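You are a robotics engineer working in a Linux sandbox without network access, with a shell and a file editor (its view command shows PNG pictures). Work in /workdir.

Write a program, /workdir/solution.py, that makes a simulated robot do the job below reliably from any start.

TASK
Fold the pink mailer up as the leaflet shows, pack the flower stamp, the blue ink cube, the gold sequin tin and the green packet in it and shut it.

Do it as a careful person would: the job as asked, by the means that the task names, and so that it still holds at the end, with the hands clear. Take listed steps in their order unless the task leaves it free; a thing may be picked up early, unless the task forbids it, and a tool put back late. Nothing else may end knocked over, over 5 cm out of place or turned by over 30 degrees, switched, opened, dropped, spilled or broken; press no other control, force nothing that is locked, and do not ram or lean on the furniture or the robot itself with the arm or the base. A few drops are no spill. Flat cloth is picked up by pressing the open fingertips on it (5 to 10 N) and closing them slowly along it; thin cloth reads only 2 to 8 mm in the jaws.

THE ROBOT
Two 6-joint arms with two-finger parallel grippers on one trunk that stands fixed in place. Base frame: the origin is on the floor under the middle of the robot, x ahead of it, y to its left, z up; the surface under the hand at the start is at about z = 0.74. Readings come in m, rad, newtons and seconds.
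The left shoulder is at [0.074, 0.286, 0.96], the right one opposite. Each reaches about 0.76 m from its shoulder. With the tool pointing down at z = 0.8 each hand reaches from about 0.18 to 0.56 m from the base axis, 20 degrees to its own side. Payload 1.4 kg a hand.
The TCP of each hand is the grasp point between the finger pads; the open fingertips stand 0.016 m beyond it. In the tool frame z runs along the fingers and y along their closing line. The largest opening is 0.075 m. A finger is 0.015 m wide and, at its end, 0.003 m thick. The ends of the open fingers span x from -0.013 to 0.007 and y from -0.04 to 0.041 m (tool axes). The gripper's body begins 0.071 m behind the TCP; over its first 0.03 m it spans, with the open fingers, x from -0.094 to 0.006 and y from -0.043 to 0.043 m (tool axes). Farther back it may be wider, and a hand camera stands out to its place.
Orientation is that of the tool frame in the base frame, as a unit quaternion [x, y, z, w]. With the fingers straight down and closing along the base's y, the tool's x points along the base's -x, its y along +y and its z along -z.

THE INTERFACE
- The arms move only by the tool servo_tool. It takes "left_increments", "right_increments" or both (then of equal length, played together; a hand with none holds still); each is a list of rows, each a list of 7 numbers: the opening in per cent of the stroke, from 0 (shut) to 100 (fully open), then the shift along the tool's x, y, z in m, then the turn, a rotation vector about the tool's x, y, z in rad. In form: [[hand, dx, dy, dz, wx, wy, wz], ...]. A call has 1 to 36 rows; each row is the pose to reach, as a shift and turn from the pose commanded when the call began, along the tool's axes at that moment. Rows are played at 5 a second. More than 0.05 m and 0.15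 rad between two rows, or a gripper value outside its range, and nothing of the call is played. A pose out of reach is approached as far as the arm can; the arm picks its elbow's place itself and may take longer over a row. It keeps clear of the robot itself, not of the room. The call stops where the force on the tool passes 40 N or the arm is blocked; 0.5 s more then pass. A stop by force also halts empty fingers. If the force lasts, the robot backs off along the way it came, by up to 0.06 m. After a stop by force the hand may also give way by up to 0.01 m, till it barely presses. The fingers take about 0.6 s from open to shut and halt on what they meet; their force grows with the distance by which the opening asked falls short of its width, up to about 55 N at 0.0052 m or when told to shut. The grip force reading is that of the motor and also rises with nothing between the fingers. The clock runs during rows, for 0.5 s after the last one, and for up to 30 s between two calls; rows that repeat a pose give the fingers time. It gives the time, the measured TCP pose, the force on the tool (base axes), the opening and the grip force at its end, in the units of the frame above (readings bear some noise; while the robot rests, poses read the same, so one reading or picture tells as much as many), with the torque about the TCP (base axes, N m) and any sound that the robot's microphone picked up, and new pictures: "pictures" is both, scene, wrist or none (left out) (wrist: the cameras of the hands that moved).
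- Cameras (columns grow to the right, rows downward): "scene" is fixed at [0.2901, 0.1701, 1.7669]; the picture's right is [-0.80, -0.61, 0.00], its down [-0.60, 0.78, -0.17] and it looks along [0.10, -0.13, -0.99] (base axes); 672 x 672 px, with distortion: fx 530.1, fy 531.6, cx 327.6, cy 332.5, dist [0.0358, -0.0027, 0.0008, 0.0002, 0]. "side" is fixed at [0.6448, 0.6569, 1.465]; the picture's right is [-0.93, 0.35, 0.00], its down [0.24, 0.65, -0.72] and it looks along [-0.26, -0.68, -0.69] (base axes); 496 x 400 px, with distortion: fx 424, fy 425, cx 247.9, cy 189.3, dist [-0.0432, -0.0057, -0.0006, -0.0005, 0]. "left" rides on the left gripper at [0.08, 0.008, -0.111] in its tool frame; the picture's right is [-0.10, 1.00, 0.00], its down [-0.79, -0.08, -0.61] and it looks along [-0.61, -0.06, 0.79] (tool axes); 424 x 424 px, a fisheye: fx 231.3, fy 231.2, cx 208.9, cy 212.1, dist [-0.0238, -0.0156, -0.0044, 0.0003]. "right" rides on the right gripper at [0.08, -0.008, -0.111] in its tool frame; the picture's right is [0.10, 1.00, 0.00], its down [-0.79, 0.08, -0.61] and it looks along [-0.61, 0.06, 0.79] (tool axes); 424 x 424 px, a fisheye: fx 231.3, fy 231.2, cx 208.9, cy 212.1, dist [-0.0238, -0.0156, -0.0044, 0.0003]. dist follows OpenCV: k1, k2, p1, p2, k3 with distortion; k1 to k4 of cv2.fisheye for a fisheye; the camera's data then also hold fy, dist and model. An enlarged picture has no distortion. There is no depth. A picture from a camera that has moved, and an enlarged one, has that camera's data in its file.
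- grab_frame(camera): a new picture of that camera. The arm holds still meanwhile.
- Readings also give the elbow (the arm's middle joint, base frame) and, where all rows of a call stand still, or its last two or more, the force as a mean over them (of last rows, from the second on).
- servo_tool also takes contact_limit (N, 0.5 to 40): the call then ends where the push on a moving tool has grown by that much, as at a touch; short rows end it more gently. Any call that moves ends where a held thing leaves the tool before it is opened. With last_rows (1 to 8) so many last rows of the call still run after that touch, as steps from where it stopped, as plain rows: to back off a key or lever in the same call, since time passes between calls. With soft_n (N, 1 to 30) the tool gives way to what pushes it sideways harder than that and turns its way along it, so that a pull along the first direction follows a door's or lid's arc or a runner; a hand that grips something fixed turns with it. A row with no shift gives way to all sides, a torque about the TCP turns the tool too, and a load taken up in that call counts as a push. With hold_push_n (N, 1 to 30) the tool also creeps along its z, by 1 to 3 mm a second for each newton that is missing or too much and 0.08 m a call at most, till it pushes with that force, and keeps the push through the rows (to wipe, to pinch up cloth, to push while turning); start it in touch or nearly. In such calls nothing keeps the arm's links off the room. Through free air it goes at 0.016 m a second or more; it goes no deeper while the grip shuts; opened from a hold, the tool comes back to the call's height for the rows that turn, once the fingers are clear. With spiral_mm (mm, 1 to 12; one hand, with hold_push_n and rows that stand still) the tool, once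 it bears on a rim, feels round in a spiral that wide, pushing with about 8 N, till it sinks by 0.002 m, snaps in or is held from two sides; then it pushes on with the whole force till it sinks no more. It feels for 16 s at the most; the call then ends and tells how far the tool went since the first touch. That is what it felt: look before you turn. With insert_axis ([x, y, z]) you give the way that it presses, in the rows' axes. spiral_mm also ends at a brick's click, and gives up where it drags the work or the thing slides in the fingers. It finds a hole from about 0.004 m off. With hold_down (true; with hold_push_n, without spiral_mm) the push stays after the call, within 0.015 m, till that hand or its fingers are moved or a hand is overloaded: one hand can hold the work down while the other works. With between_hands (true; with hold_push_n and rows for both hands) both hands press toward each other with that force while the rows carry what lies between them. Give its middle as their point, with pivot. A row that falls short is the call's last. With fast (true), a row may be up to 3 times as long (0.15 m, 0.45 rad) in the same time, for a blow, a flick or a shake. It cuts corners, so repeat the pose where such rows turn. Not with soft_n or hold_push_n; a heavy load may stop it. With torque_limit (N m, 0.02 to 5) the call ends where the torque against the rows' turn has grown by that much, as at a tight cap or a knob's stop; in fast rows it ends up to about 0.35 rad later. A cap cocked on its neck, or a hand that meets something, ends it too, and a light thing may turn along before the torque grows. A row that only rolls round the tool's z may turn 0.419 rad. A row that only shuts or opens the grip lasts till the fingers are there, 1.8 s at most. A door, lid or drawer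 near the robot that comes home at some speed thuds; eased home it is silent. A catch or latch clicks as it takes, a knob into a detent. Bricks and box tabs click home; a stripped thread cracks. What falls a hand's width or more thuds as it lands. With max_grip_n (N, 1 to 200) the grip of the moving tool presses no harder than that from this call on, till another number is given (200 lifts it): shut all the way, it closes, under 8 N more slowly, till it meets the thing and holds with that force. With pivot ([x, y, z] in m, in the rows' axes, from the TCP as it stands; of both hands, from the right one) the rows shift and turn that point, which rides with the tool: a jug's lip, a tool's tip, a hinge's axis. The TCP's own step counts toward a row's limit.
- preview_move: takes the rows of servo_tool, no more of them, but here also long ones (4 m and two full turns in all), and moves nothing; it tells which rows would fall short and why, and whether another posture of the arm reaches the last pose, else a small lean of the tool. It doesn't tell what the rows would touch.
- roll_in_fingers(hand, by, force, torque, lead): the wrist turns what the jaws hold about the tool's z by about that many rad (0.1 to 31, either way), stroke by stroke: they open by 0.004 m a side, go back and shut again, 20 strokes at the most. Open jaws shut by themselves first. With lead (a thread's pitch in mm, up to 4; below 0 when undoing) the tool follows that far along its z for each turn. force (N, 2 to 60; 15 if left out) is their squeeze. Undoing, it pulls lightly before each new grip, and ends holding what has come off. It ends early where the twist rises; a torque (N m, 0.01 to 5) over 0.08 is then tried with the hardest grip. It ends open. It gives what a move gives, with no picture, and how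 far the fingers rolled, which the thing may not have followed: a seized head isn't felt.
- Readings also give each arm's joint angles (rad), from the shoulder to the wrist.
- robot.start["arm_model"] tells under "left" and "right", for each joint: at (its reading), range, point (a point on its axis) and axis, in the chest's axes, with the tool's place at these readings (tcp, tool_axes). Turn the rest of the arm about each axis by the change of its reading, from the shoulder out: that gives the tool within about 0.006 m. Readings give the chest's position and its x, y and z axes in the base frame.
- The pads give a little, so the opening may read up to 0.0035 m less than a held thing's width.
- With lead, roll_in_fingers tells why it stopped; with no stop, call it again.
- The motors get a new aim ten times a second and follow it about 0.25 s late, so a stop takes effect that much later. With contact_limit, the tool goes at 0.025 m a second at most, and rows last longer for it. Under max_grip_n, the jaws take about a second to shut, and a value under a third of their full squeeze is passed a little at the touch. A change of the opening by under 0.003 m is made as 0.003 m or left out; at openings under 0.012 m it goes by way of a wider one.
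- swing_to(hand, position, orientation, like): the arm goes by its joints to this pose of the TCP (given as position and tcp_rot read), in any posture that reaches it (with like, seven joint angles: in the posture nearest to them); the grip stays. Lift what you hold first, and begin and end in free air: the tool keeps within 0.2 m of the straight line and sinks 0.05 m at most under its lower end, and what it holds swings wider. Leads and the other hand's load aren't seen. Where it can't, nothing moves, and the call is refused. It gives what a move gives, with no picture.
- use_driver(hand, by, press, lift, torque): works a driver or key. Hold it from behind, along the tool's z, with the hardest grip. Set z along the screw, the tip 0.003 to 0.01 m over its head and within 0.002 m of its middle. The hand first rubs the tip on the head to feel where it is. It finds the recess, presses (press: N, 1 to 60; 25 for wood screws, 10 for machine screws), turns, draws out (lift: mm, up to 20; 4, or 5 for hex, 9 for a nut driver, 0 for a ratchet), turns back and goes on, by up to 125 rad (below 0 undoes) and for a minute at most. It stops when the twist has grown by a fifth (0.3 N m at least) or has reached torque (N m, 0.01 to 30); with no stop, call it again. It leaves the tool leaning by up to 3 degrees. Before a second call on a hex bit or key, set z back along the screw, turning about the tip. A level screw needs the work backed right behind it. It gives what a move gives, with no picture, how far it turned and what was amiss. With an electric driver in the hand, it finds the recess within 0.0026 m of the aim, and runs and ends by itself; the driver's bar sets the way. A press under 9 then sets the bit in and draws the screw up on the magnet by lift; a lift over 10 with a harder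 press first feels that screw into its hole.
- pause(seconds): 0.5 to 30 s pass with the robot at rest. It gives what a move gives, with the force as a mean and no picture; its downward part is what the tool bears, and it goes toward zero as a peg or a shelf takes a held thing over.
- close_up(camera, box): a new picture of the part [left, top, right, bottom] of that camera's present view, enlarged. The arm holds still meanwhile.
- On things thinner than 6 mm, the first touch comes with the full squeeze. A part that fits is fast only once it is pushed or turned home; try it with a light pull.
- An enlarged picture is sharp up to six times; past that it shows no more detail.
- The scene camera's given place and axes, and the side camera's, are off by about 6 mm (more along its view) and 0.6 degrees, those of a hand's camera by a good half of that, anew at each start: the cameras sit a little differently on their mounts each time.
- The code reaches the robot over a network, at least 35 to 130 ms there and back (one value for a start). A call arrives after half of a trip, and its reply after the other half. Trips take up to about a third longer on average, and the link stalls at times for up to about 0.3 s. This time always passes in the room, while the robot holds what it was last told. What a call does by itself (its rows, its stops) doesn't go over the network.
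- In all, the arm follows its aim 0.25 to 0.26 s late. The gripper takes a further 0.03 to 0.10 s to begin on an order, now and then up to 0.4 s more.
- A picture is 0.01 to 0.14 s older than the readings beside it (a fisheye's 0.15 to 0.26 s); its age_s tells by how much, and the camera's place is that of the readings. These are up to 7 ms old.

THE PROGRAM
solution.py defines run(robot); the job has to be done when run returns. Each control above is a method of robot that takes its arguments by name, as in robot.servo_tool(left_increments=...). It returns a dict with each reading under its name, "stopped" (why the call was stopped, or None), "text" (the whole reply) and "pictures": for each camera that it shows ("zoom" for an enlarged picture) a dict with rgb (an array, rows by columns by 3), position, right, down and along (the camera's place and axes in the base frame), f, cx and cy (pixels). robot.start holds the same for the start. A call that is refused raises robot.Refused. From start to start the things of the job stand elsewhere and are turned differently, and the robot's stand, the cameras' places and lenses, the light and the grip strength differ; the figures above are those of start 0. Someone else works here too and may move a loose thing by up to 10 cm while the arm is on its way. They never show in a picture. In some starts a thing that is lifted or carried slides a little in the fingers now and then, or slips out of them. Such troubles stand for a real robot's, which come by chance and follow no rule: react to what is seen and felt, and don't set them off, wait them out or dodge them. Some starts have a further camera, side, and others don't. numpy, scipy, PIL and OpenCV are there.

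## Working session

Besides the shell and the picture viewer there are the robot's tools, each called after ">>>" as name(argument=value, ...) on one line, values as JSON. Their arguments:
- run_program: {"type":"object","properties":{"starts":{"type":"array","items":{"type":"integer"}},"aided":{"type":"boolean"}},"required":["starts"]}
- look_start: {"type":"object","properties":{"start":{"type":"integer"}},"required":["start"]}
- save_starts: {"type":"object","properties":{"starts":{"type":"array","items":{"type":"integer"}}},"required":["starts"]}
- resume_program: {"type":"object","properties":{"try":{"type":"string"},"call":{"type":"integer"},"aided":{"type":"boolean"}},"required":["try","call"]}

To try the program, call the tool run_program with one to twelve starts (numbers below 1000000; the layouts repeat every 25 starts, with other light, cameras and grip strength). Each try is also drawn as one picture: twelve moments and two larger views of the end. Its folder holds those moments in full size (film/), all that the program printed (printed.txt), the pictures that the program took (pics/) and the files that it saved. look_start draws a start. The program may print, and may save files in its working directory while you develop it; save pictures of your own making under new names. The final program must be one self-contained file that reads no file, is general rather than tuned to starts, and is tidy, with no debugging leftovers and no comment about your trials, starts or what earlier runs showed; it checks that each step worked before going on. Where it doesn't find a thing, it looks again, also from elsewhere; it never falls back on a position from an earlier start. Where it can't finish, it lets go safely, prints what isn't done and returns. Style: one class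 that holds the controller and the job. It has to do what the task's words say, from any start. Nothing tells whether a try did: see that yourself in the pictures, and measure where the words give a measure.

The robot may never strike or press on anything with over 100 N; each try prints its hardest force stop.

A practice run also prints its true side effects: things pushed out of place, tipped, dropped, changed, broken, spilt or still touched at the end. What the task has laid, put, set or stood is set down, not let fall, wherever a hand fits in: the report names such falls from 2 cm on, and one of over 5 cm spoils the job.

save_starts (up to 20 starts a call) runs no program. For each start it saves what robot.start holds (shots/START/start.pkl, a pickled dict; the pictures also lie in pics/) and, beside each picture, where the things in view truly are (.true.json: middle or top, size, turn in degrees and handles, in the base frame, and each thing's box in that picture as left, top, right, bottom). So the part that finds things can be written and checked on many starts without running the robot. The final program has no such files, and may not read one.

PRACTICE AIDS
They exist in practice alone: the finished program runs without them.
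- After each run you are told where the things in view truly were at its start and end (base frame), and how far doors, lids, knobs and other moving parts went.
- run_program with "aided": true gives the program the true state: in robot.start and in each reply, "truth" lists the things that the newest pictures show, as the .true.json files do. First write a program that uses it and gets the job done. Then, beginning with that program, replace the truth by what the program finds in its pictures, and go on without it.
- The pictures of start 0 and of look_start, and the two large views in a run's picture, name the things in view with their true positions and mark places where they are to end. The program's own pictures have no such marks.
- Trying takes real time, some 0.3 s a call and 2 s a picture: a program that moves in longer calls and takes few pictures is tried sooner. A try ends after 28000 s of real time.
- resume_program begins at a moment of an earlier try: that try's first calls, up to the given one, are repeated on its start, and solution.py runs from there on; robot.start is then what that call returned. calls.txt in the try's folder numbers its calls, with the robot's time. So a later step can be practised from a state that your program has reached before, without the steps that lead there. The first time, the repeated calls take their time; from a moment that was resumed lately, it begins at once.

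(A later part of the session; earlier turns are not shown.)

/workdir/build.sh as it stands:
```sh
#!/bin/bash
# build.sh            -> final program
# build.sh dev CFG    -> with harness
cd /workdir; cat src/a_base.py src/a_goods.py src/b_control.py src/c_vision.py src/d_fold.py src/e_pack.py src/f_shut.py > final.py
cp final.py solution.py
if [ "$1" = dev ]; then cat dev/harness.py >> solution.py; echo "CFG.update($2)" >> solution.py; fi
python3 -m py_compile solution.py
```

```bash
cd /workdir && cat dev/tr.sh; sed -n '/== 16/,$p' runs/113_start1005/log.txt | cut -c1-190 | grep -v '^ *File\|^    ' | tail -60
```

```text
#!/bin/bash
# tr.sh RUN from to
grep -v "^  File\|^     all" /workdir/runs/$1/log.txt | sed 's/ q=.*//; s/ t=[0-9.]*//; s/ err=[^]]*]//; s/ rot=[0-9.]*//; s/[LR]FE=[0-9]* //g; s/lid=[-0-9]* //' | awk '/^#/{printf "%s", $0; next} /true/{print; next} /heard|Error/{print}' | sed 's/  */ /g' | sed -n "$2,$3p" | cut -c1-200
#465 t=742.2 pinch l tip=[ 64.6  52.9 215.5] err=[ 1.6  0.9 -0.3] rot=0.3 F=[-0.6 -0.9  0.6] gap=2.3 q=[  8  25  85  55  40 -65]
#466 t=747.2 bend_tuck l tip=[ 49.6  50.6 186.1] err=[ 0.9 -1.4  1.9] rot=1.3 F=[-0.9  0.9  1.7] gap=2.3 q=[ 18  25 159 -86  63 -87]
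#467 t=749.9 bend_tuck l tip=[ 57.2  52.8 208.2] err=[ 1.4  0.8 -0.3] rot=0.3 F=[-1.9  0.1 -0.2] gap=2.3 q=[ 13   1 129   0  52 -69]
#468 t=751.3 bend_tuck l tip=[ 56.7  51.5 208.5] err=[ 0.9 -0.5  0. ] rot=0.3 F=[-0.7  0.4 -0.1] gap=20.3 q=[ 13   1 129   1  52 -69]
#469 t=752.5 bend_tuck l tip=[ 32.3 107.7 240.2] err=[ 2.2  0.5 -2.8] rot=0.8 F=[-0.8 -0.6 -0.4] gap=20.3 q=[  4 -10 129  17  46 -76]
  look32 #472 share=0.83 box=[410.1  67.3   6.7]  lid=-5 tuck=43
#473 t=756.1 close_lid l tip=[ 88.6  -3.9 217.8] err=[ 3.1  1.1 -1.9] rot=0.3 F=[ 2.1 -0.7  0.6] gap=75.0 q=[ 20  40  53  70  59 -56]
#474 t=758.5 close_lid l tip=[ 22.8  -2.8 182.8] err=[ 5.3  2.2 -2.9] rot=1.0 F=[ 2.4 -0.6  1.3] gap=75.0 q=[ 23  34  71  66  55 -53]
#475 t=760.8 close_lid l tip=[ -5.7  -2.4 148.9] err=[ 4.6  2.5 -2.1] rot=0.8 F=[-0.1  0.3  2.6] gap=75.0 q=[ 24  32  83  58  54 -50]
#476 t=762.2 close_lid l tip=[-11.1  -1.7 138.7] err=[ 1.1  3.3 -1.9] rot=1.3 F=[-1.   1.4  3.9] gap=68.3 q=[ 26  24  96  45  59 -49]
#477 t=763.6 close_lid l tip=[ -9.8  -1.4 132.7] err=[-2.3  3.6 -4. ] rot=1.9 F=[-2.3  1.2  3.6] gap=61.8 q=[ 28  21 103  36  63 -48]
#478 t=764.6 close_lid l tip=[-13.1  -1.4 131.4] err=[-2.7  3.6 -2.9] rot=1.5 F=[-2.1  1.1  3. ] gap=49.9 q=[ 28  20 104  36  63 -48]
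   STOP 479 stopped in row 4 (left hand): the held thing left the tool; the commanded pose is now the measured one
#480 t=767.1 close_lid l tip=[-11.7  -1.8 128. ] err=[-7.1  3.2 -3.3] rot=1.7 F=[-0.4  0.4  5.2] gap=32.2 q=[ 29  18 109  29  65 -48]
#481 t=769.7 close_lid l tip=[-28.9  -1.8 100.6] err=[-6.2  3.2 -5.8] rot=1.8 F=[-1.1  2.1  3.5] gap=32.2 q=[ 37  10 133  -1  80 -49]
#482 t=772.0 close_lid l tip=[-34.9  -2.1  77.3] err=[-4.3  2.9 -6. ] rot=1.5 F=[-2.3  1.6  3.6] gap=32.2 q=[ 44  14 147 -30  93 -52]
#483 t=775.0 close_lid l tip=[-48.9  -3.7  86.6] err=[ 2.6  1.3 -0.2] rot=1.1 F=[-1.3  2.1  1.1] gap=66.2 q=[ 34  14 126  11  70 -45]
#484 t=776.4 close_lid l tip=[-52.8  -3.9  74.5] err=[ 1.6  1.1 -1. ] rot=0.6 F=[-0.4  0.7  2.7] gap=66.2 q=[ 34  16 128   8  69 -44]
#485 t=777.6 close_lid l tip=[-53.4  -4.8  67.9] err=[2.2 0.2 1.2] rot=0.7 F=[-2.2  2.9 10. ] gap=66.1 q=[ 35  17 128   6  69 -44]
#486 t=778.8 close_lid l tip=[-48.7  -5.1  65.8] err=[ 7.2 -0.1  5. ] rot=1.8 F=[-5.3  7.4 19.3] gap=66.0 q=[ 35  17 129   5  70 -44]
#487 t=780.6 withdraw r tip=[   0.7 -133.6  103.5] err=[ 1.4  1.  30.1] rot=9.4 F=[-1.8  0.7  1.2] gap=15.8 q=[ 8 59 82 43 10  2]
#488 t=783.7 rest r tip=[ -10.9 -208.3  150.8] err=[ 5.  -8.7 20.8] rot=9.9 F=[ 2.1 -0.9  0.3] gap=75.0 q=[ 12  28  89  62  50 -81]
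#490 t=794.7 close_lid l tip=[-45.2  -3.8 140.9] err=[ 0.6  1.2 -1.1] rot=0.5 F=[ 0.5  0.2 -0.1] gap=66.2 q=[ 34   9 118  25  69 -45]
#491 t=796.5 rest l tip=[ -3.6 200.2 129.7] err=[ 0.6 -0.  -0.3] rot=0.5 F=[-1.9 -0.1 -0.9] gap=73.7 q=[ -3  14 112  55  60 -86]
  look33 #495 share=0.92 box=[415.7  66.    6.4]  lid=85 tuck=87
Traceback (most recent call last):
RuntimeError: the lid does not stay shut

#496 t=800.3 release l tip=[-10.5 202.9 129.4] err=[ 0.   0.8 -0.6] rot=0.4 F=[ 0.5 -0.6  0.3] gap=73.7 q=[ -4  14 112  55  60 -86]
#497 t=801.5 withdraw l tip=[-10.5 226.4 171.4] err=[-0.5 -0.7 -1.8] rot=0.4 F=[-1.1  0.  -0.8] gap=73.7 q=[ -8  12 104  67  60 -91]
#498 t=802.5 rise l tip=[-10.4 226.7 171.6] err=[-0.4 -0.4 -1.7] rot=0.4 F=[-0.2  0.6 -0.5] gap=73.7 q=[ -8  12 104  67  60 -91]
#499 t=803.5 rest l tip=[ -4.5 200.3 131.1] err=[0.8 0.1 1.1] rot=0.4 F=[0.1 0.2 0.4] gap=73.7 q=[ -3  15 110  56  60 -86]
#500 t=804.9 release r tip=[ -15.  -206.5  150.7] err=[ 4.9 -8.7 20.8] rot=9.9 F=[0.3 0.1 0.1] gap=75.0 q=[ 12  28  89  62  50 -81]
#501 t=806.1 withdraw r tip=[ -14.  -238.1  189.3] err=[  6.6 -15.3  16.1] rot=9.9 F=[-1.8 -0.4 -1. ] gap=75.0 q=[  7  28  81  75  50 -88]
#502 t=807.1 rise r tip=[ -14.2 -238.9  190. ] err=[  6.3 -16.1  16.8] rot=9.8 F=[ 0.7 -0.4  0.4] gap=75.0 q=[  7  28  81  75  50 -88]
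#503 t=808.2 rest r tip=[  -9.5 -209.   152.4] err=[ 5.3 -9.3 22.4] rot=9.8 F=[ 1.2  0.5 -0.2] gap=75.0 q=[ 11  29  88  63  50 -83]
  look34 #506 share=0.94 box=[415.9  65.6   6.4]  lid=85 tuck=92
#507 t=814.1 stand_on_side r tip=[   0.4 -107.4  103.1] err=[ 0.4  1.3 36.6] rot=9.9 F=[ 1.7 -0.6 -1. ] gap=16.0 q=[11 56 89 21 10 21]
#508 t=815.5 stand_on_side r tip=[  0.3 -91.6 105.5] err=[ 0.3  1.1 38.9] rot=10.0 F=[ 0.7 -0.8 -0.6] gap=16.0 q=[13 54 93  8 11 31]
#509 t=816.9 lean r tip=[  0.4 -89.8  81.5] err=[ 0.4  2.9 23. ] rot=6.1 F=[ 0.9 -0.1 -0.3] gap=16.0 q=[14 56 93  9 15 28]
#510 t=818.1 lean r tip=[  0.3 -89.9  76.6] err=[ 0.3  2.8 18.1] rot=5.2 F=[1.9 0.2 7.9] gap=15.4 q=[14 56 92 11 16 26]
#511 t=819.1 lean r tip=[ -0.5 -88.8  75.2] err=[-0.5  3.9 16.7] rot=5.3 F=[ 4.5 -2.4 15.2] gap=14.8 q=[14 56 93  9 16 26]
  look35 #514 share=0.82 box=[415.9  65.6   6.5]  lid=78
#515 t=823.9 close_lid l tip=[-45.7  -3.7  69.5] err=[-0.2  1.3 -0.6] rot=0.3 F=[-0.9  0.9  1.6] gap=64.7 q=[ 46  17 150 -37  96 -51]
#516 t=825.3 close_lid l tip=[-39.1  -6.1  70.2] err=[ 0.6 -1.2  1.3] rot=0.4 F=[-0.7  0.3  2.2] gap=64.8 q=[ 46  19 150 -42  96 -53]
#517 t=827.5 close_lid l tip=[-18.6  -5.9 116.4] err=[ 5.9 -0.9  3.5] rot=1.9 F=[-1.1  0.4 -0.1] gap=61.8 q=[ 35  11 126   6  76 -49]
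#518 t=828.9 close_lid l tip=[-28.3  -5.7 116.4] err=[ 3.8 -0.7  2. ] rot=1.2 F=[-0.5  1.  -0.7] gap=68.8 q=[ 33  12 122  14  72 -47]
#519 t=830.9 close_lid l tip=[-21.4  -6.  114.2] err=[ 5.  -1.   2.3] rot=0.9 F=[ 1.6 -1.1 -1. ] gap=61.8 q=[ 35  11 127   6  76 -48]
#520 t=831.9 close_lid l tip=[-23.3  -5.4 112.1] err=[ 5.1 -0.4  3.3] rot=1.3 F=[0.5 0.2 0.1] gap=49.8 q=[ 35  11 127   5  76 -48]
#521 t=833.3 close_lid l tip=[-25.9  -0.6 102.6] err=[-4.   4.4 -5.2] rot=1.6 F=[0.3 0.4 1.4] gap=33.8 q=[ 36  11 131   1  79 -49]
#522 t=834.7 close_lid l tip=[-30.1  -2.2  93.1] err=[-3.   2.8 -2.8] rot=1.0 F=[0.1 0.4 2.3] gap=33.8 q=[ 40  11 139 -13  86 -50]
#523 t=836.1 close_lid l tip=[-28.7  -5.   87. ] err=[1.9 0.  3.7] rot=0.9 F=[-3.1  3.   6.7] gap=33.6 q=[ 43  14 146 -31  93 -52]
#524 t=839.3 close_lid l tip=[-53.5  -3.6  86. ] err=[-2.   1.4 -0.8] rot=0.5 F=[-1.5  0.8 -0.7] gap=66.2 q=[ 34  15 124  13  69 -45]
#525 t=840.8 close_lid l tip=[-58.5  -0.7  72.3] err=[-4.   4.3 -3.2] rot=1.1 F=[-0.  -0.2  0.7] gap=66.2 q=[ 34  17 126  10  69 -45]
#526 t=842.0 close_lid l tip=[-56.6  -1.5  67.7] err=[-1.   3.4  1. ] rot=0.8 F=[-5.4  5.6 12.8] gap=66.1 q=[ 34  17 127   8  69 -44]
#527 t=844.0 withdraw r tip=[   1.4 -129.6  103.4] err=[ 1.6  0.9 31.2] rot=9.5 F=[-1.3  0.6 -0. ] gap=16.0 q=[ 8 58 83 39 10  6]
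#528 t=847.0 rest r tip=[ -10.2 -208.2  149.5] err=[ 4.9 -8.5 19.6] rot=9.9 F=[ 0.2  0.2 -0.8] gap=75.0 q=[ 11  29  88  63  50 -82]
#530 t=858.1 close_lid l tip=[-46.   -4.6 140.2] err=[-0.2  0.4 -1.8] rot=0.2 F=[ 0.4 -0.4 -0.6] gap=66.2 q=[ 33  10 116  25  68 -45]
#531 t=860.2 rest l tip=[ -4.7 201.8 129.4] err=[ 0.1  1.6 -0.6] rot=0.2 F=[ 1.  -0.2  0.6] gap=75.0 q=[ -3  15 110  56  60 -87]
  look36 #534 share=0.92 box=[420.7  61.6   6.5]  lid=85 tuck=92
```

View /workdir/runs/113_start1005/film.png

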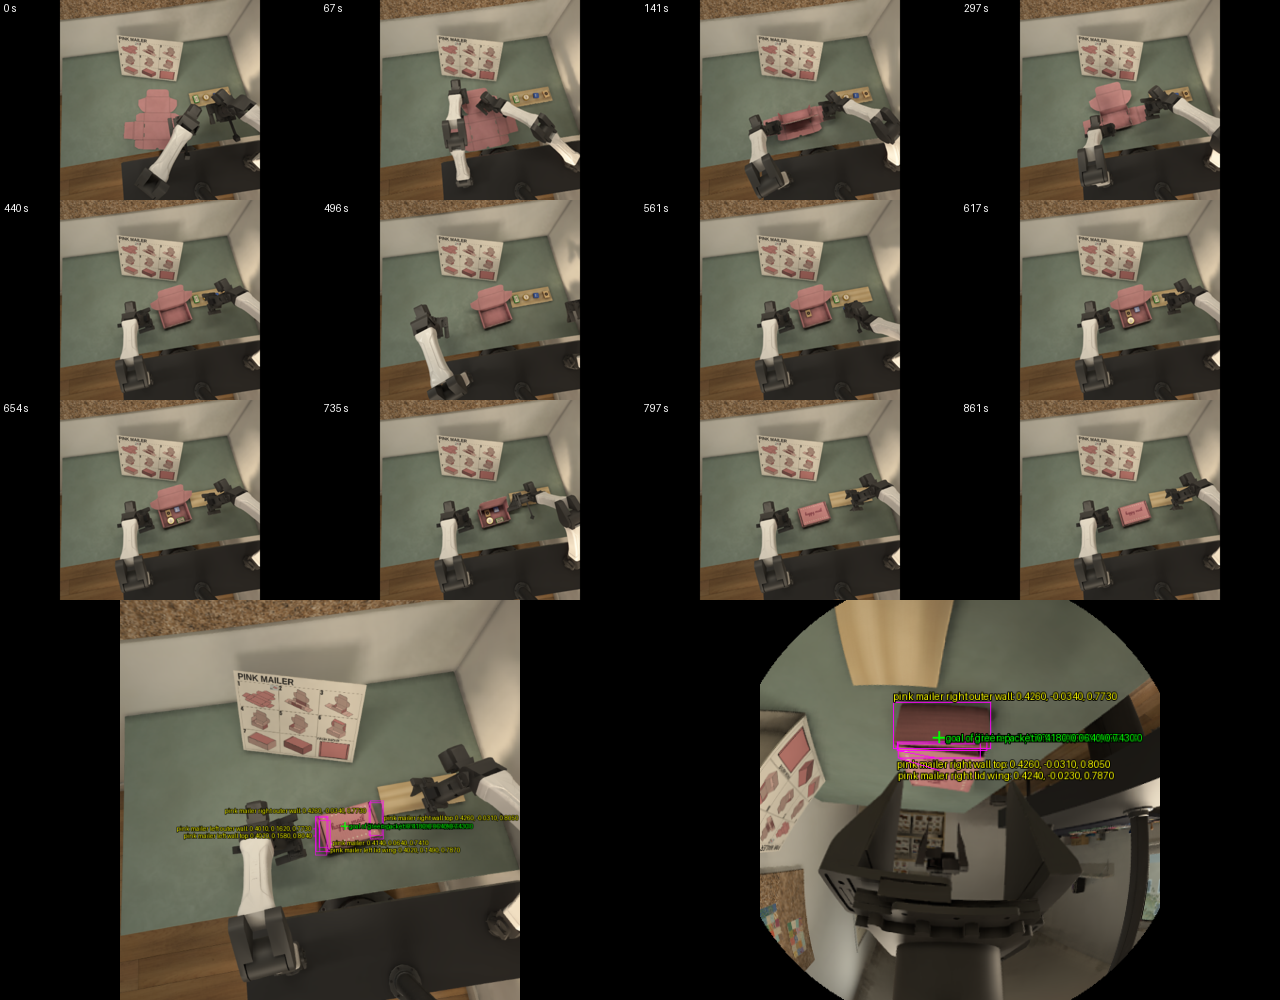

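```bash
cd /workdir && sed -n '/== 13/,/== 14/p' runs/113_start1005/log.txt | cut -c1-170; for s in 1002 1008; do sed -n '/== 13/,/== 14/p' runs/113_start$s/log.txt | cut -c1-170 | grep "see\|set_down\|look"; done
```

```text
== 13 packing the green packet @389 t=615.7 real=1218
#390 t=616.9 rest l tip=[ -0.7 201.7 129.8] err=[ 0.8  1.4 -0.2] rot=0.9 F=[ 0.1 -1.   0.3] gap=74.8 q=[ -2  14 112  55  61 -85]
#390 t=616.9 rest r tip=[ -18.1 -200.5  130.5] err=[ 0.4 -1.1  0.5] rot=0.4 F=[-1.1 -0.3 -1.1] gap=73.6 q=[ 16  25  96  54  60 -75]
  look26 #393 share=0.88 box=[408.1  60.9   7.4]  lid=-27
     all front=92 back=89 lid=-27 LFE=90 LBE=90 LO=90 LT=90 LI=90 LW=3 RFE=90 RBE=90 RO=90 RT=90 RI=90 3.5s
#394 t=618.7 rest l tip=[ -1.3 201.7 129.8] err=[ 0.3  1.5 -0.2] rot=0.9 F=[0.3 0.4 0.4] gap=74.8 q=[ -2  14 112  55  61 -85]
#394 t=618.7 rest r tip=[ -18.7 -200.5  130.5] err=[-0.2 -1.1  0.6] rot=0.4 F=[ 0.4 -0.5  0.1] gap=73.6 q=[ 16  25  96  54  60 -75]
   see green packet #395 scene 0.91 [ 502. -115.  749.] 5 h=17  0.3s
#396 t=620.0 rest l tip=[ -1.3 201.7 129.8] err=[ 0.3  1.5 -0.2] rot=0.9 F=[0.2 0.7 0.5] gap=74.8 q=[ -2  14 112  55  61 -85]
#396 t=620.0 rest r tip=[ -18.7 -200.5  130.5] err=[-0.2 -1.1  0.6] rot=0.4 F=[-0.4  0.1  1. ] gap=73.6 q=[ 16  25  96  54  60 -75]
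#397 t=622.4 approach r tip=[  69.8 -186.3  118.3] err=[-0.5  0.2 -1.4] rot=0.1 F=[-0.6  0.1 -0.4] gap=73.6 q=[ 11  46  70  61  46 -80]
   see green packet #398 right 0.85 [ 502. -115.  749.] 5 h=17  0.3s
#399 t=625.5 approach r tip=[  70.5 -187.1   17.3] err=[ 0.2 -0.5  1.7] rot=0.3 F=[-0.   0.4  0.8] gap=73.6 q=[ 11  55  78  43  46 -80]
#400 t=628.7 carry r tip=[  70.3 -186.2   17.3] err=[-0.   0.4  1.7] rot=0.3 F=[ 0.7  0.9 -0.5] gap=53.2 q=[ 11  55  78  43  46 -80]
#401 t=629.7 carry r tip=[  70.4 -187.1   43.9] err=[ 0.  -0.6 -1.7] rot=0.1 F=[-0.8 -0.4 -0.1] gap=53.2 q=[ 11  52  77  48  46 -80]
#402 t=634.5 put_in r tip=[ -25.  -220.2   45.8] err=[-0.  -0.2  0.2] rot=0.5 F=[ 0.3 -0.8 -0.4] gap=53.0 q=[ 21  30 109  29  93  15]
  look27 #405 share=0.89 box=[407.9  60.7   7.5]  
     all front=92 back=89 lid=-26 LFE=90 LBE=90 LO=90 LT=90 LI=90 LW=3 RFE=90 RBE=90 RO=90 RT=90 RI=90 4.0s
#406 t=637.9 put_in r tip=[-20.2 -33.4  99. ] err=[-0.1  0.6  1.3] rot=0.5 F=[-0.7 -0.6 -0.2] gap=53.0 q=[44 43 73 54 98 37]
#407 t=639.5 put_in r tip=[-20.1 -34.   37.3] err=[-0.1 -0.   1.6] rot=0.3 F=[-0.4 -0.1 -0.2] gap=53.0 q=[44 48 79 43 98 37]
#408 t=640.9 set_down r tip=[-30.4 -34.2  21.9] err=[-0.4 -0.2  0.2] rot=0.4 F=[ 0.2 -0.1 -0.1] gap=53.0 q=[45 48 83 39 98 38]
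#409 t=641.9 set_down r tip=[-30.3 -34.6  19.6] err=[-0.2 -0.6  4.9] rot=0.4 F=[-1.6 -0.9  8.3] gap=53.0 q=[45 48 83 39 98 38]
#410 t=642.9 set_down r tip=[-30.9 -35.1  17.6] err=[-0.9 -1.1  7.9] rot=0.3 F=[-3.6 -1.3 12.3] gap=53.0 q=[45 48 83 39 98 38]
#411 t=644.5 set_down r tip=[-31.4 -34.9   9.1] err=[-1.4 -0.9 -0.5] rot=0.2 F=[0.4 1.6 0.2] gap=62.2 q=[45 49 84 37 98 38]
#412 t=646.1 rise r tip=[-30.3 -34.   98.2] err=[-0.3 -0.  -1.8] rot=0.2 F=[-1.9 -1.6 -0.3] gap=62.2 q=[45 42 76 53 98 38]
#413 t=647.3 put_in r tip=[ -24.8 -101.6  114.5] err=[ 0.2 -1.6 -0.5] rot=0.3 F=[1.4 0.5 0.1] gap=62.2 q=[37 33 86 50 97 31]
#414 t=650.4 rest l tip=[ -0.7 201.8 129.7] err=[ 0.7  1.5 -0.3] rot=0.9 F=[-0.4 -1.1  0.3] gap=74.8 q=[ -2  14 112  55  61 -85]
#414 t=650.4 rest r tip=[ -18.5 -199.8  130.2] err=[ 0.1 -0.5  0.2] rot=0.5 F=[-0.7  0.6  0.1] gap=74.2 q=[ 16  25  97  54  60 -75]
   see green packet #415 scene none (1) None
   see green packet #415 scene none (18) None
   see green packet #416 right none (1) None
   see green packet #416 right none (18) None
   see green packet #417 left none (1) None
   see green packet #417 left 0.87 [371.  27. 743.] 95 h=17  0.6s
== 14 the right wing @417 t=650.4 real=1276
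  look24 #348 share=0.89 box=[412.5  64.4   7.3]  lid=-24
   see green packet #350 scene 0.89 [ 548. -126.  749.] 125 h=17  0.3s
   see green packet #353 right 0.85 [ 554. -124.  749.] 120 h=17  0.3s
  look25 #360 share=0.87 box=[412.2  64.6   7.4]  
#363 t=587.9 set_down r tip=[-30.3 -35.2  18. ] err=[-0.2 -1.2 -1.2] rot=0.4 F=[ 1.2  1.  -0.6] gap=53.6 q=[ 47  49  80  35 100  34]
#364 t=588.9 set_down r tip=[-29.2 -34.5  13.1] err=[ 0.8 -0.5  1. ] rot=0.1 F=[-0.   0.6  0.2] gap=53.6 q=[ 47  50  81  34 100  34]
#365 t=590.0 set_down r tip=[-30.  -34.1   8. ] err=[ 0.  -0.   0.8] rot=0.1 F=[ 0.   0.1 -0.1] gap=53.6 q=[ 47  50  81  33 100  34]
#366 t=591.0 set_down r tip=[-30.5 -34.5   6. ] err=[-0.5 -0.5  1.9] rot=0.2 F=[-0.6 -0.3  4.1] gap=53.6 q=[ 47  50  81  33 100  34]
#367 t=592.7 set_down r tip=[-29.8 -36.4   6. ] err=[ 0.2 -2.4  1.9] rot=0.4 F=[-0.9 -0.5  4.1] gap=62.6 q=[ 47  50  81  33 100  34]
   see green packet #371 scene 0.80 [385.8  27.  743. ] 95 h=17  0.3s
  look24 #355 share=0.83 box=[407.9  64.    8.3]  lid=-23
   see green packet #357 scene 0.56 [ 397. -165.  749.] 70 h=17  0.3s
   see green packet #360 right 0.82 [ 401. -170.  749.] 70 h=17  0.3s
  look25 #367 share=0.80 box=[407.5  63.7   8.4]  
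#370 t=588.6 set_down r tip=[-29.8 -34.5  18.3] err=[ 0.2 -0.4 -0.9] rot=0.4 F=[-0.1 -0.5 -0.2] gap=53.2 q=[45 49 81 37 96 32]
#371 t=589.6 set_down r tip=[-29.7 -34.4  12.8] err=[ 0.4 -0.4  0.6] rot=0.4 F=[ 0.1  0.1 -0.3] gap=53.2 q=[45 50 82 36 96 32]
#372 t=590.6 set_down r tip=[-29.6 -33.3   8.3] err=[0.4 0.7 1.1] rot=0.5 F=[-0.5  0.4  1.3] gap=53.2 q=[45 50 82 35 96 32]
#373 t=591.7 set_down r tip=[-30.  -34.1   6.1] err=[ 0.  -0.1  2. ] rot=0.4 F=[-1.   1.   3.5] gap=53.2 q=[45 50 82 35 96 32]
#374 t=593.1 set_down r tip=[-30.5 -34.2   4.8] err=[-0.5 -0.2  0.6] rot=0.3 F=[-0.8 -0.6 -0.2] gap=62.2 q=[45 51 82 35 96 33]
   see green packet #378 scene 0.91 [384.7  25.7 743. ] 100 h=17  0.3s
```

```bash
cd /workdir && sed -n '/== 7/,$p' runs/113_start1004/log.txt | grep -v '^  File\|^    [a-z^]\|^Trace\|^$' | sed 's/ q=.*//; s/ t=[0-9.]*//; s/  */ /g' | cut -c1-150 | head -90
```

```text
== 7 the right wall @167 real=622
#168 hold_front l tip=[-59.1 53.2 34.7] err=[ 0.8 -1.8 2.7] rot=0.4 F=[-0.6 0.7 0.5] gap=39.8
#169 pinch l tip=[-61.8 54. 33.2] err=[-0.3 -1. 1.2] rot=0.3 F=[ 0.5 -0.7 -0.3] gap=2.4
#170 hold_front l tip=[-62.7 53.8 32.6] err=[-1.2 -1.2 0.6] rot=0.3 F=[ 0.9 -0.9 2.6] gap=2.4
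 look12 #173 share=0.85 box=[413.2 191.9 7.5] back=71
 all front=93 back=71 lid=-15 LFE=101 LBE=96 LW=7 RFE=93 RBE=92 3.9s
#174 right_back r tip=[ 107.4 -168.6 44.6] err=[ 0. -0.6 1.4] rot=0.2 F=[-0.9 -0.1 0.4] gap=0.0
#175 right_back r tip=[108. -81.8 44.1] err=[0.5 1.2 0.8] rot=0.3 F=[-2.8 -1.5 -0.6] gap=0.0
#176 right_back r tip=[ 59.7 -83.1 42.2] err=[-0.6 -0.1 0.6] rot=0.2 F=[ 4.4 -1.2 -0.8] gap=0.0
#177 right_back r tip=[ 85.7 -168. 43.3] err=[ 1. -0. -0.8] rot=0.4 F=[ 1.2 -0.1 -1.3] gap=0.0
#178 roll_side r tip=[ -7.1 -249.7 12.6] err=[0.9 0.3 0.6] rot=0.3 F=[-2.2 0.1 1.1] gap=0.0
#179 roll_side l tip=[-61.1 59.5 37.5] err=[0.4 0.3 0.5] rot=0.4 F=[-0.1 -0.5 0.2] gap=2.4
#180 roll_side r tip=[ -8.2 -214.7 9. ] err=[-0.2 -0.7 0. ] rot=0.3 F=[-1.6 -1.4 0.9] gap=0.0
#181 roll_side l tip=[-62.3 55.5 32.2] err=[-0.8 0.5 0.2] rot=0.2 F=[-0.2 2.5 10.8] gap=2.4
#182 roll_side r tip=[ -5.6 -78.8 86.9] err=[2.4 5.6 5.5] rot=1.5 F=[ 0.3 -0.4 2.4] gap=60.5
#183 roll_side r tip=[ -3.1 -81.7 32.4] err=[4.9 2.6 5.8] rot=1.4 F=[-0.4 -0.3 2.2] gap=33.3
#184 squeeze_side r tip=[ -2.1 -86.7 25.6] err=[5.9 9.1 3.5] rot=2.2 F=[-1.2 -0.2 0.7] gap=29.4
#185 squeeze_side r tip=[ -9.3 -97.5 37.3] err=[-1.3 -3.7 -2.7] rot=1.1 F=[-1.4 -1. -4.5] gap=8.6
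#186 draw_down r tip=[ -8.9 -97.6 36.3] err=[-0.9 -3.8 -1.1] rot=1.1 F=[ 2.2 0. -1.3] gap=8.6
#187 draw_down r tip=[ -9.6 -98.3 34.7] err=[-1.6 -4.5 0.3] rot=1.2 F=[-0.3 0.3 0.3] gap=8.6
#188 draw_down r tip=[ -9.1 -97.4 33.1] err=[-1.1 -3.6 1.8] rot=1.0 F=[ 0.1 -1. -0.9] gap=8.6
#189 draw_down r tip=[ -9. -97.1 30.6] err=[-1. -3.3 2.3] rot=0.8 F=[ 1.3 -1.2 1.3] gap=8.6
#190 draw_down r tip=[ -9. -96.6 28.7] err=[-1. -2.8 3.3] rot=0.7 F=[ 1.2 -1.4 5. ] gap=8.6
#191 draw_down r tip=[ -9. -96.6 28. ] err=[-1. -2.8 5.6] rot=0.7 F=[0.9 0.4 7.1] gap=8.6
#192 draw_down r tip=[ -8.7 -96.3 27.1] err=[-0.7 -2.5 7.8] rot=0.6 F=[-0.2 -1.1 7.8] gap=8.6
#193 draw_down r tip=[ -8.2 -96.6 26.8] err=[-0.2 -2.8 10.4] rot=0.6 F=[-0.8 -1.2 13. ] gap=8.6
#194 draw_down r tip=[ -8. -96.9 26.1] err=[ 0. -3.1 12.8] rot=0.7 F=[-0.8 -1.6 18.3] gap=8.6
#195 draw_down r tip=[ -7.6 -96.5 28.3] err=[ 0.4 -2.7 2.2] rot=0.6 F=[-1.7 -2.1 0.8] gap=8.6
#196 release l tip=[-61.4 53.4 32.3] err=[ 0.1 -1.6 0.3] rot=0.6 F=[-0.8 -0.2 0.4] gap=32.2
#197 withdraw l tip=[-61.3 94.9 89.4] err=[ 0.2 -0.2 0. ] rot=0.2 F=[ 0.3 0.1 -0.8] gap=32.2
#198 press_back_ear l tip=[24.6 94.5 33. ] err=[ 0.6 -0.3 1. ] rot=0.2 F=[-0.4 0.3 0.7] gap=35.0
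#199 pinch l tip=[24.3 93.5 32.4] err=[ 0.3 -1.3 0.4] rot=0.4 F=[-0.9 0.5 -0.7] gap=2.2
#200 lean l tip=[20.2 93.9 30.7] err=[-0.8 -0.9 -1.3] rot=0.6 F=[ 2.7 -0.5 4.3] gap=2.2
#201 lean l tip=[15.5 92.8 27.6] err=[-5.5 -2. -4.4] rot=0.7 F=[ 3.4 -0.4 7.1] gap=2.2
#202 lean l tip=[ 9.1 94.7 23.8] err=[-11.9 -0.1 -8.2] rot=1.6 F=[ 7. -0.2 14.2] gap=2.2
#203 draw_down r tip=[ -7.4 -93.5 28.6] err=[0.6 0.3 0.5] rot=0.6 F=[-1. -0.8 0.2] gap=8.6
#204 draw_down r tip=[ -7.8 -93.9 28. ] err=[ 0.2 -0.1 3. ] rot=0.6 F=[-0.5 -1.4 2.8] gap=8.6
#205 draw_down r tip=[ -7.8 -93.9 27.5] err=[ 0.2 -0.1 5.5] rot=0.6 F=[1.8 0.3 8.6] gap=8.6
#206 draw_down r tip=[ -8. -94.1 26.5] err=[-0. -0.3 7.5] rot=0.6 F=[-1.5 -1.9 10.7] gap=8.6
#207 draw_down r tip=[ -7.1 -94.7 26.1] err=[ 0.9 -0.9 10.1] rot=0.5 F=[-2.5 -1.3 13.4] gap=8.6
#208 draw_down r tip=[ -8.2 -94.3 25.5] err=[-0.2 -0.5 12.5] rot=0.6 F=[-2.5 -1.2 18.8] gap=8.6
#209 draw_down r tip=[ -7.6 -94.9 24.5] err=[ 0.4 -1.1 14.5] rot=0.8 F=[-3.1 -2.6 21.2] gap=8.6
#210 draw_down r tip=[ -7.6 -95.1 24.1] err=[ 0.4 -1.3 17. ] rot=0.8 F=[-4.7 -3.2 22.7] gap=8.6
#211 draw_down r tip=[ -7.9 -95.7 22.4] err=[ 0.1 -1.9 18.4] rot=1.0 F=[-5.7 -4.1 27.4] gap=8.6
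#212 draw_down r tip=[ -6.2 -94.5 27.4] err=[ 1.8 -0.7 5. ] rot=1.1 F=[-0.8 -0.5 7. ] gap=8.6
#213 lock_side r tip=[ -8.2 -94.7 21.7] err=[-0.2 -0.9 1.7] rot=0.6 F=[-0.5 0.8 0.9] gap=29.6
#214 squeeze_side r tip=[ -9.1 -96. 21.7] err=[-1.1 -0.2 -0.3] rot=0.6 F=[ 0.4 1.5 -0.1] gap=29.6
#215 squeeze_side r tip=[ -9.6 -94.1 35.9] err=[-1.6 -0.3 -4.1] rot=0.6 F=[-0.5 1.3 -4.2] gap=8.6
#216 draw_down r tip=[ -9.5 -95. 34.4] err=[-1.5 -1.2 -1.5] rot=0.6 F=[-0.4 1.2 -1. ] gap=9.1
#217 draw_down r tip=[ -9.3 -94.8 33.8] err=[-1.3 -1. 0.8] rot=0.5 F=[ 0.3 1.2 -0.4] gap=9.0
#218 draw_down r tip=[ -9.6 -95.2 32.2] err=[-1.6 -1.3 2.3] rot=0.6 F=[ 0. -0.5 1.5] gap=9.0
#219 draw_down r tip=[-10.5 -94.4 30.3] err=[-2.5 -0.6 3.3] rot=0.7 F=[-1.8 -2.3 3.1] gap=9.0
#220 draw_down r tip=[-10.6 -94.5 30.3] err=[-2.6 -0.7 6.3] rot=0.6 F=[-0.1 0.5 7.7] gap=9.0
#221 draw_down r tip=[ -9.7 -94.7 29.8] err=[-1.7 -0.9 8.8] rot=0.5 F=[-1.6 0.2 12.3] gap=9.0
#222 draw_down r tip=[-10. -95.2 28.8] err=[-2. -1.4 10.8] rot=0.5 F=[-1.6 -1.3 14.5] gap=9.1
#223 draw_down r tip=[-10.2 -95.5 27.8] err=[-2.2 -1.7 12.8] rot=0.8 F=[-3.8 -1.4 17.4] gap=9.1
#224 draw_down r tip=[-10.2 -95.5 26.3] err=[-2.2 -1.7 14.4] rot=0.8 F=[-3.8 -2.3 20. ] gap=9.1
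#225 draw_down r tip=[ -8.3 -95.2 30.1] err=[-0.3 -1.4 3.8] rot=0.7 F=[-2.5 -1.7 2.2] gap=9.1
#226 lock_side r tip=[ -8. -94.4 22. ] err=[ 0. -0.5 2. ] rot=0.3 F=[-0.6 -0.3 0.2] gap=30.1
#227 squeeze_side r tip=[ -9.4 -96.7 19.8] err=[-1.4 -0.9 -2.2] rot=0.5 F=[ 0.9 1.3 -0.3] gap=30.1
#228 squeeze_side r tip=[ -9.1 -94. 36.7] err=[-1.1 -0.2 -3.3] rot=0.4 F=[ 1.3 0. -0.6] gap=8.6
#229 draw_down r tip=[-10.4 -93.5 35.8] err=[-2.4 0.3 -0.9] rot=0.6 F=[-0.2 1.1 -2.2] gap=9.1
#230 draw_down r tip=[-10.2 -93.8 34.7] err=[-2.2 -0. 1. ] rot=0.5 F=[-0.3 0.2 -0.3] gap=9.1
#231 draw_down r tip=[-10. -94.2 32.9] err=[-2. -0.4 2.2] rot=0.4 F=[-0.6 -1.1 1.3] gap=9.1
#232 draw_down r tip=[-10.3 -94.5 31.8] err=[-2.3 -0.7 4.1] rot=0.5 F=[-2.1 -2.7 3.8] gap=9.1
#233 draw_down r tip=[-10.3 -94.4 31.6] err=[-2.3 -0.6 6.9] rot=0.5 F=[-1.9 -2.1 9.4] gap=9.1
#234 draw_down r tip=[ -9.7 -95.1 30.3] err=[-1.7 -1.3 8.6] rot=0.5 F=[-3.2 -1.9 11.6] gap=9.1
#235 draw_down r tip=[-10.3 -95. 29.4] err=[-2.3 -1.2 10.6] rot=0.7 F=[-2.8 -1.5 15.3] gap=9.1
#236 draw_down r tip=[-10.1 -95.8 28.9] err=[-2.1 -2. 13.2] rot=0.9 F=[-4.3 -1.9 18.2] gap=9.1
#237 draw_down r tip=[ -9.7 -95.5 27.6] err=[-1.7 -1.7 14.9] rot=0.8 F=[-4.8 -2.2 19.9] gap=9.1
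#238 draw_down r tip=[ -9.2 -95. 31.1] err=[-1.2 -1.2 3.5] rot=0.8 F=[-1.8 -2.1 1.7] gap=9.1
#239 lock_side r tip=[ -9.1 -95.1 21.2] err=[-1.1 -1.2 1.2] rot=0.4 F=[-0.9 -0.4 0.1] gap=30.1
 ~~~~^^^^^^^^^^^^
 ~~~~~~~~~~~~~~^^^^^^
RuntimeError: the right wall's tabs did not click
#240 release r tip=[ -8.7 -93.5 21.4] err=[-0.6 0.4 1.4] rot=0.5 F=[-1.4 -2. 0.6] gap=36.2
#241 withdraw r tip=[-27.9 -93.4 66.8] err=[0.5 0.4 1.1] rot=0.4 F=[ 1.6 1.5 -0.5] gap=36.2
#242 rise r tip=[-28.6 -94.5 116.3] err=[-0.2 -0.7 1.3] rot=0.2 F=[3.3 1.3 0.5] gap=36.2
#243 rest r tip=[ -20.4 -198.6 130.5] err=[-1.7 0.7 0.5] rot=0.2 F=[ 1.6 -0.4 -0.6] gap=75.0
#244 release l tip=[21.6 94.8 32.1] err=[ 0.6 -0. 0.1] rot=0.2 F=[-0.5 0.8 -0.1] gap=32.2
#245 withdraw l tip=[-12.4 94.6 69.1] err=[-1.2 -0.2 -1.2] rot=0.4 F=[ 1.4 -0.3 0.2] gap=32.2
#246 rise l tip=[-11.9 94.4 113.8] err=[-0.7 -0.4 -1.2] rot=0.4 F=[-0.1 0. -0.7] gap=32.2
#247 rest l tip=[ -2.5 198.7 130. ] err=[-1.2 -1.6 0. ] rot=0.1 F=[-1.5 -0.2 0.5] gap=75.0
 look13 #250 share=0.55 box=[399. 252.4 5.4] RO=1 RT=55 RI=40
 all front=95 back=90 lid=-15 LFE=101 LBE=96 RFE=93 RBE=92 RT=55 RI=40 4.3s
#251 hold_front l tip=[-59. 57.4 32.1] err=[-0.5 2.4 0.1] rot=0.3 F=[0.1 1.1 1.5] gap=39.8
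#252 pinch l tip=[-63. 56. 31.] err=[-1.5 1. -1. ] rot=0.2 F=[ 0. 0. -0.6] gap=0.0
ents)
 ~~~~^^^^^^^^^^^^
 ~~~~~~~~~~~~~~~^^^^^^^^
```

```bash
cd /workdir && ./build.sh dev "resume=('113_start1004',7),stop=8,loud=True,trace=[7],retry=False"; grep -h -A1 "look.*back=" runs/113_*/log.txt >/dev/null; for r in runs/113_*; do echo $r $(sed -n '/== 7/,/== 8/p' $r/log.txt | grep -m1 "  all" | cut -c1-80) rb=$(sed -n '/== 7/,/== 8/p' $r/log.txt | grep -c right_back) sq=$(sed -n '/== 7/,/== 8/p' $r/log.txt | grep -c "lock_side"); done
```

```text
runs/113_start1000 all front=93 back=70 lid=-22 LFE=103 LBE=98 LW=2 RFE=91 RBE=91 4.3s rb=4 sq=2
runs/113_start1001 all front=92 back=69 lid=-20 LFE=98 LBE=101 RFE=90 RBE=91 4.0s rb=4 sq=2
runs/113_start1002 all front=93 back=69 lid=-24 LFE=99 LBE=99 RFE=94 RBE=91 4.5s rb=4 sq=2
runs/113_start1003 all front=93 back=67 lid=-23 LFE=98 LBE=95 LW=3 RFE=89 RBE=92 4.0s rb=4 sq=2
runs/113_start1004 all front=93 back=71 lid=-15 LFE=101 LBE=96 LW=7 RFE=93 RBE=92 3.9s rb=4 sq=5
runs/113_start1005 all front=91 back=69 lid=-26 LFE=95 LBE=99 LW=3 RFE=94 RBE=92 4.3s rb=4 sq=2
runs/113_start1006 all front=94 back=67 lid=-17 LFE=99 LBE=91 LW=3 RFE=85 RBE=90 3.9s rb=4 sq=2
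runs/113_start1008 all front=93 back=68 lid=-23 LFE=97 LBE=99 RFE=93 RBE=93 4.3s rb=4 sq=2
runs/113_start1009 all front=93 back=70 lid=-18 LFE=99 LBE=99 RFE=89 RBE=64 4.0s rb=4 sq=4
runs/113_start1010 all front=93 back=70 lid=-16 LFE=95 LBE=99 RFE=94 RBE=94 4.4s rb=4 sq=4
runs/113_start1018 all front=93 back=62 lid=-10 LFE=101 LBE=95 LW=2 RFE=94 RBE=94 3.9s rb=4 sq=2
runs/113_start1024 all front=93 back=69 lid=-20 LFE=99 LBE=98 RFE=91 RBE=87 3.7s rb=4 sq=2
```

>>> resume_program(try="113_start1004", call=167, aided=true)

```text
start 1004: the program ran to its end; ended at 393 s after 73 calls; force stops 0; side effects: swap box left back ear is still touched; picture: runs/114_start1004/film.png
truly, at the start (base frame, m): pink mailer middle [0.418, 0.217, 0.741], turned -103.0 degrees; flower stamp middle [0.312, -0.145, 0.757], turned -92.0 degrees; pink mailer inside top [0.421, 0.216, 0.743], turned -103.0 degrees; blue ink cube middle [0.385, -0.155, 0.757], turned -106.0 degrees; gold sequin tin middle [0.458, -0.165, 0.757], turned -98.0 degrees; green packet middle [0.53, -0.175, 0.757], turned -94.0 degrees; swap goods board middle [0.421, -0.16, 0.744], turned -98.0 degrees; pink mailer right front ear middle [0.301, 0.117, 0.741], turned to -0.0 degrees (shut 90.0, open 0.0); pink mailer right inner wall middle [0.374, 0.023, 0.741], turned to 0.0 degrees (shut 90.0, open 0.0); pink mailer right wall top middle [0.382, 0.056, 0.741], turned to 0.0 degrees (shut 90.0, open 0.0); pink mailer right outer wall middle [0.389, 0.09, 0.741], turned to 0.0 degrees (shut 90.0, open 0.0); pink mailer front wall middle [0.327, 0.237, 0.741], turned to 0.0 degrees (shut 90.0, open 0.0); pink mailer right back ear middle [0.48, 0.078, 0.741], turned to 0.0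 degrees (shut 90.0, open 0.0); pink mailer back wall middle [0.509, 0.197, 0.741], turned to -0.0 degrees (shut 90.0, open 0.0); pink mailer left front ear middle [0.355, 0.356, 0.741], turned to -0.0 degrees (shut 90.0, open 0.0); pink mailer right lid wing middle [0.575, 0.069, 0.741], turned to 0.0 degrees (shut 90.0, open 0.0)
truly, at the end (base frame, m): pink mailer middle [0.41, 0.192, 0.742], turned -81.0 degrees; flower stamp middle [0.312, -0.145, 0.757], turned -92.0 degrees; pink mailer inside top [0.414, 0.192, 0.743], turned -81.0 degrees; blue ink cube middle [0.385, -0.155, 0.757], turned -106.0 degrees; gold sequin tin middle [0.458, -0.165, 0.757], turned -98.0 degrees; green packet middle [0.53, -0.175, 0.757], turned -94.0 degrees; pink mailer right inner wall middle [0.424, 0.102, 0.775], turned to 99.6 degrees (shut 90.0, open 0.0); pink mailer right outer wall middle [0.425, 0.095, 0.773], turned to 90.0 degrees (shut 90.0, open 0.0); pink mailer left back ear middle [0.429, 0.291, 0.771], turned to 88.8 degrees (shut 90.0, open 0.0); pink mailer right front ear middle [0.391, 0.093, 0.772], turned to 89.6 degrees (shut 90.0, open 0.0); pink mailer right wall top middle [0.425, 0.098, 0.805], turned to 79.6 degrees (shut 90.0, open 0.0); pink mailer right back ear middle [0.458, 0.103, 0.771], turned to 89.6 degrees (shut 90.0, open 0.0); pink mailer left front ear middle [0.362, 0.279, 0.772], turned to 92.0 degrees (shut 90.0, open 0.0); pink mailer left outer wall middle [0.391, 0.32, 0.742], turned to 0.8 degrees (shut 90.0, open 0.0); pink mailer left wall top middle [0.386, 0.355, 0.742], turned to 0.2 degrees (shut 90.0, open 0.0); pink mailer left lid wing middle [0.466, 0.312, 0.864], turned to 4.9 degrees (shut 90.0, open 0.0)
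truly, parts that move: pink mailer right front ear turns from 90 (shut) to 0 (open) degrees: -0 at the start, -61.4 to 153.2 on the way, 89.6 at the end; pink mailer right inner wall turns from 90 (shut) to 0 (open) degrees: 0 at the start, 0 to 108.4 on the way, 99.6 at the end; pink mailer right wall top turns from 90 (shut) to 0 (open) degrees: 0 at the start, -0.2 to 98.8 on the way, 79.6 at the end; pink mailer right outer wall turns from 90 (shut) to 0 (open) degrees: 0 at the start, -18.3 to 90.4 on the way, 90 at the end; pink mailer front wall turns from 90 (shut) to 0 (open) degrees: 0 at the start, 0 to 155.8 on the way, 90.3 at the end; pink mailer right back ear turns from 90 (shut) to 0 (open) degrees: 0 at the start, -73.7 to 145.3 on the way, 89.6 at the end; pink mailer back wall turns from 90 (shut) to 0 (open) degrees: -0 at the start, -0.1 to 92.2 on the way, 87.6 at the end; pink mailer left front ear turns from 90 (shut) to 0 (open) degrees: -0 at the start, -61.4 to 157.9 on the way, 92 at the end
resumed 113_start1004 7
== 7 the right wall @167 t=291.2 real=0
  look12 #173 share=0.85 box=[413.8 192.5   7.7] d=[-5.2 -0.5 -0.3] tilt=0.0 back=71/71 LFE=101/92 LBE=96/89
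Trouble with the right wall: the right wall's tabs did not click.
```

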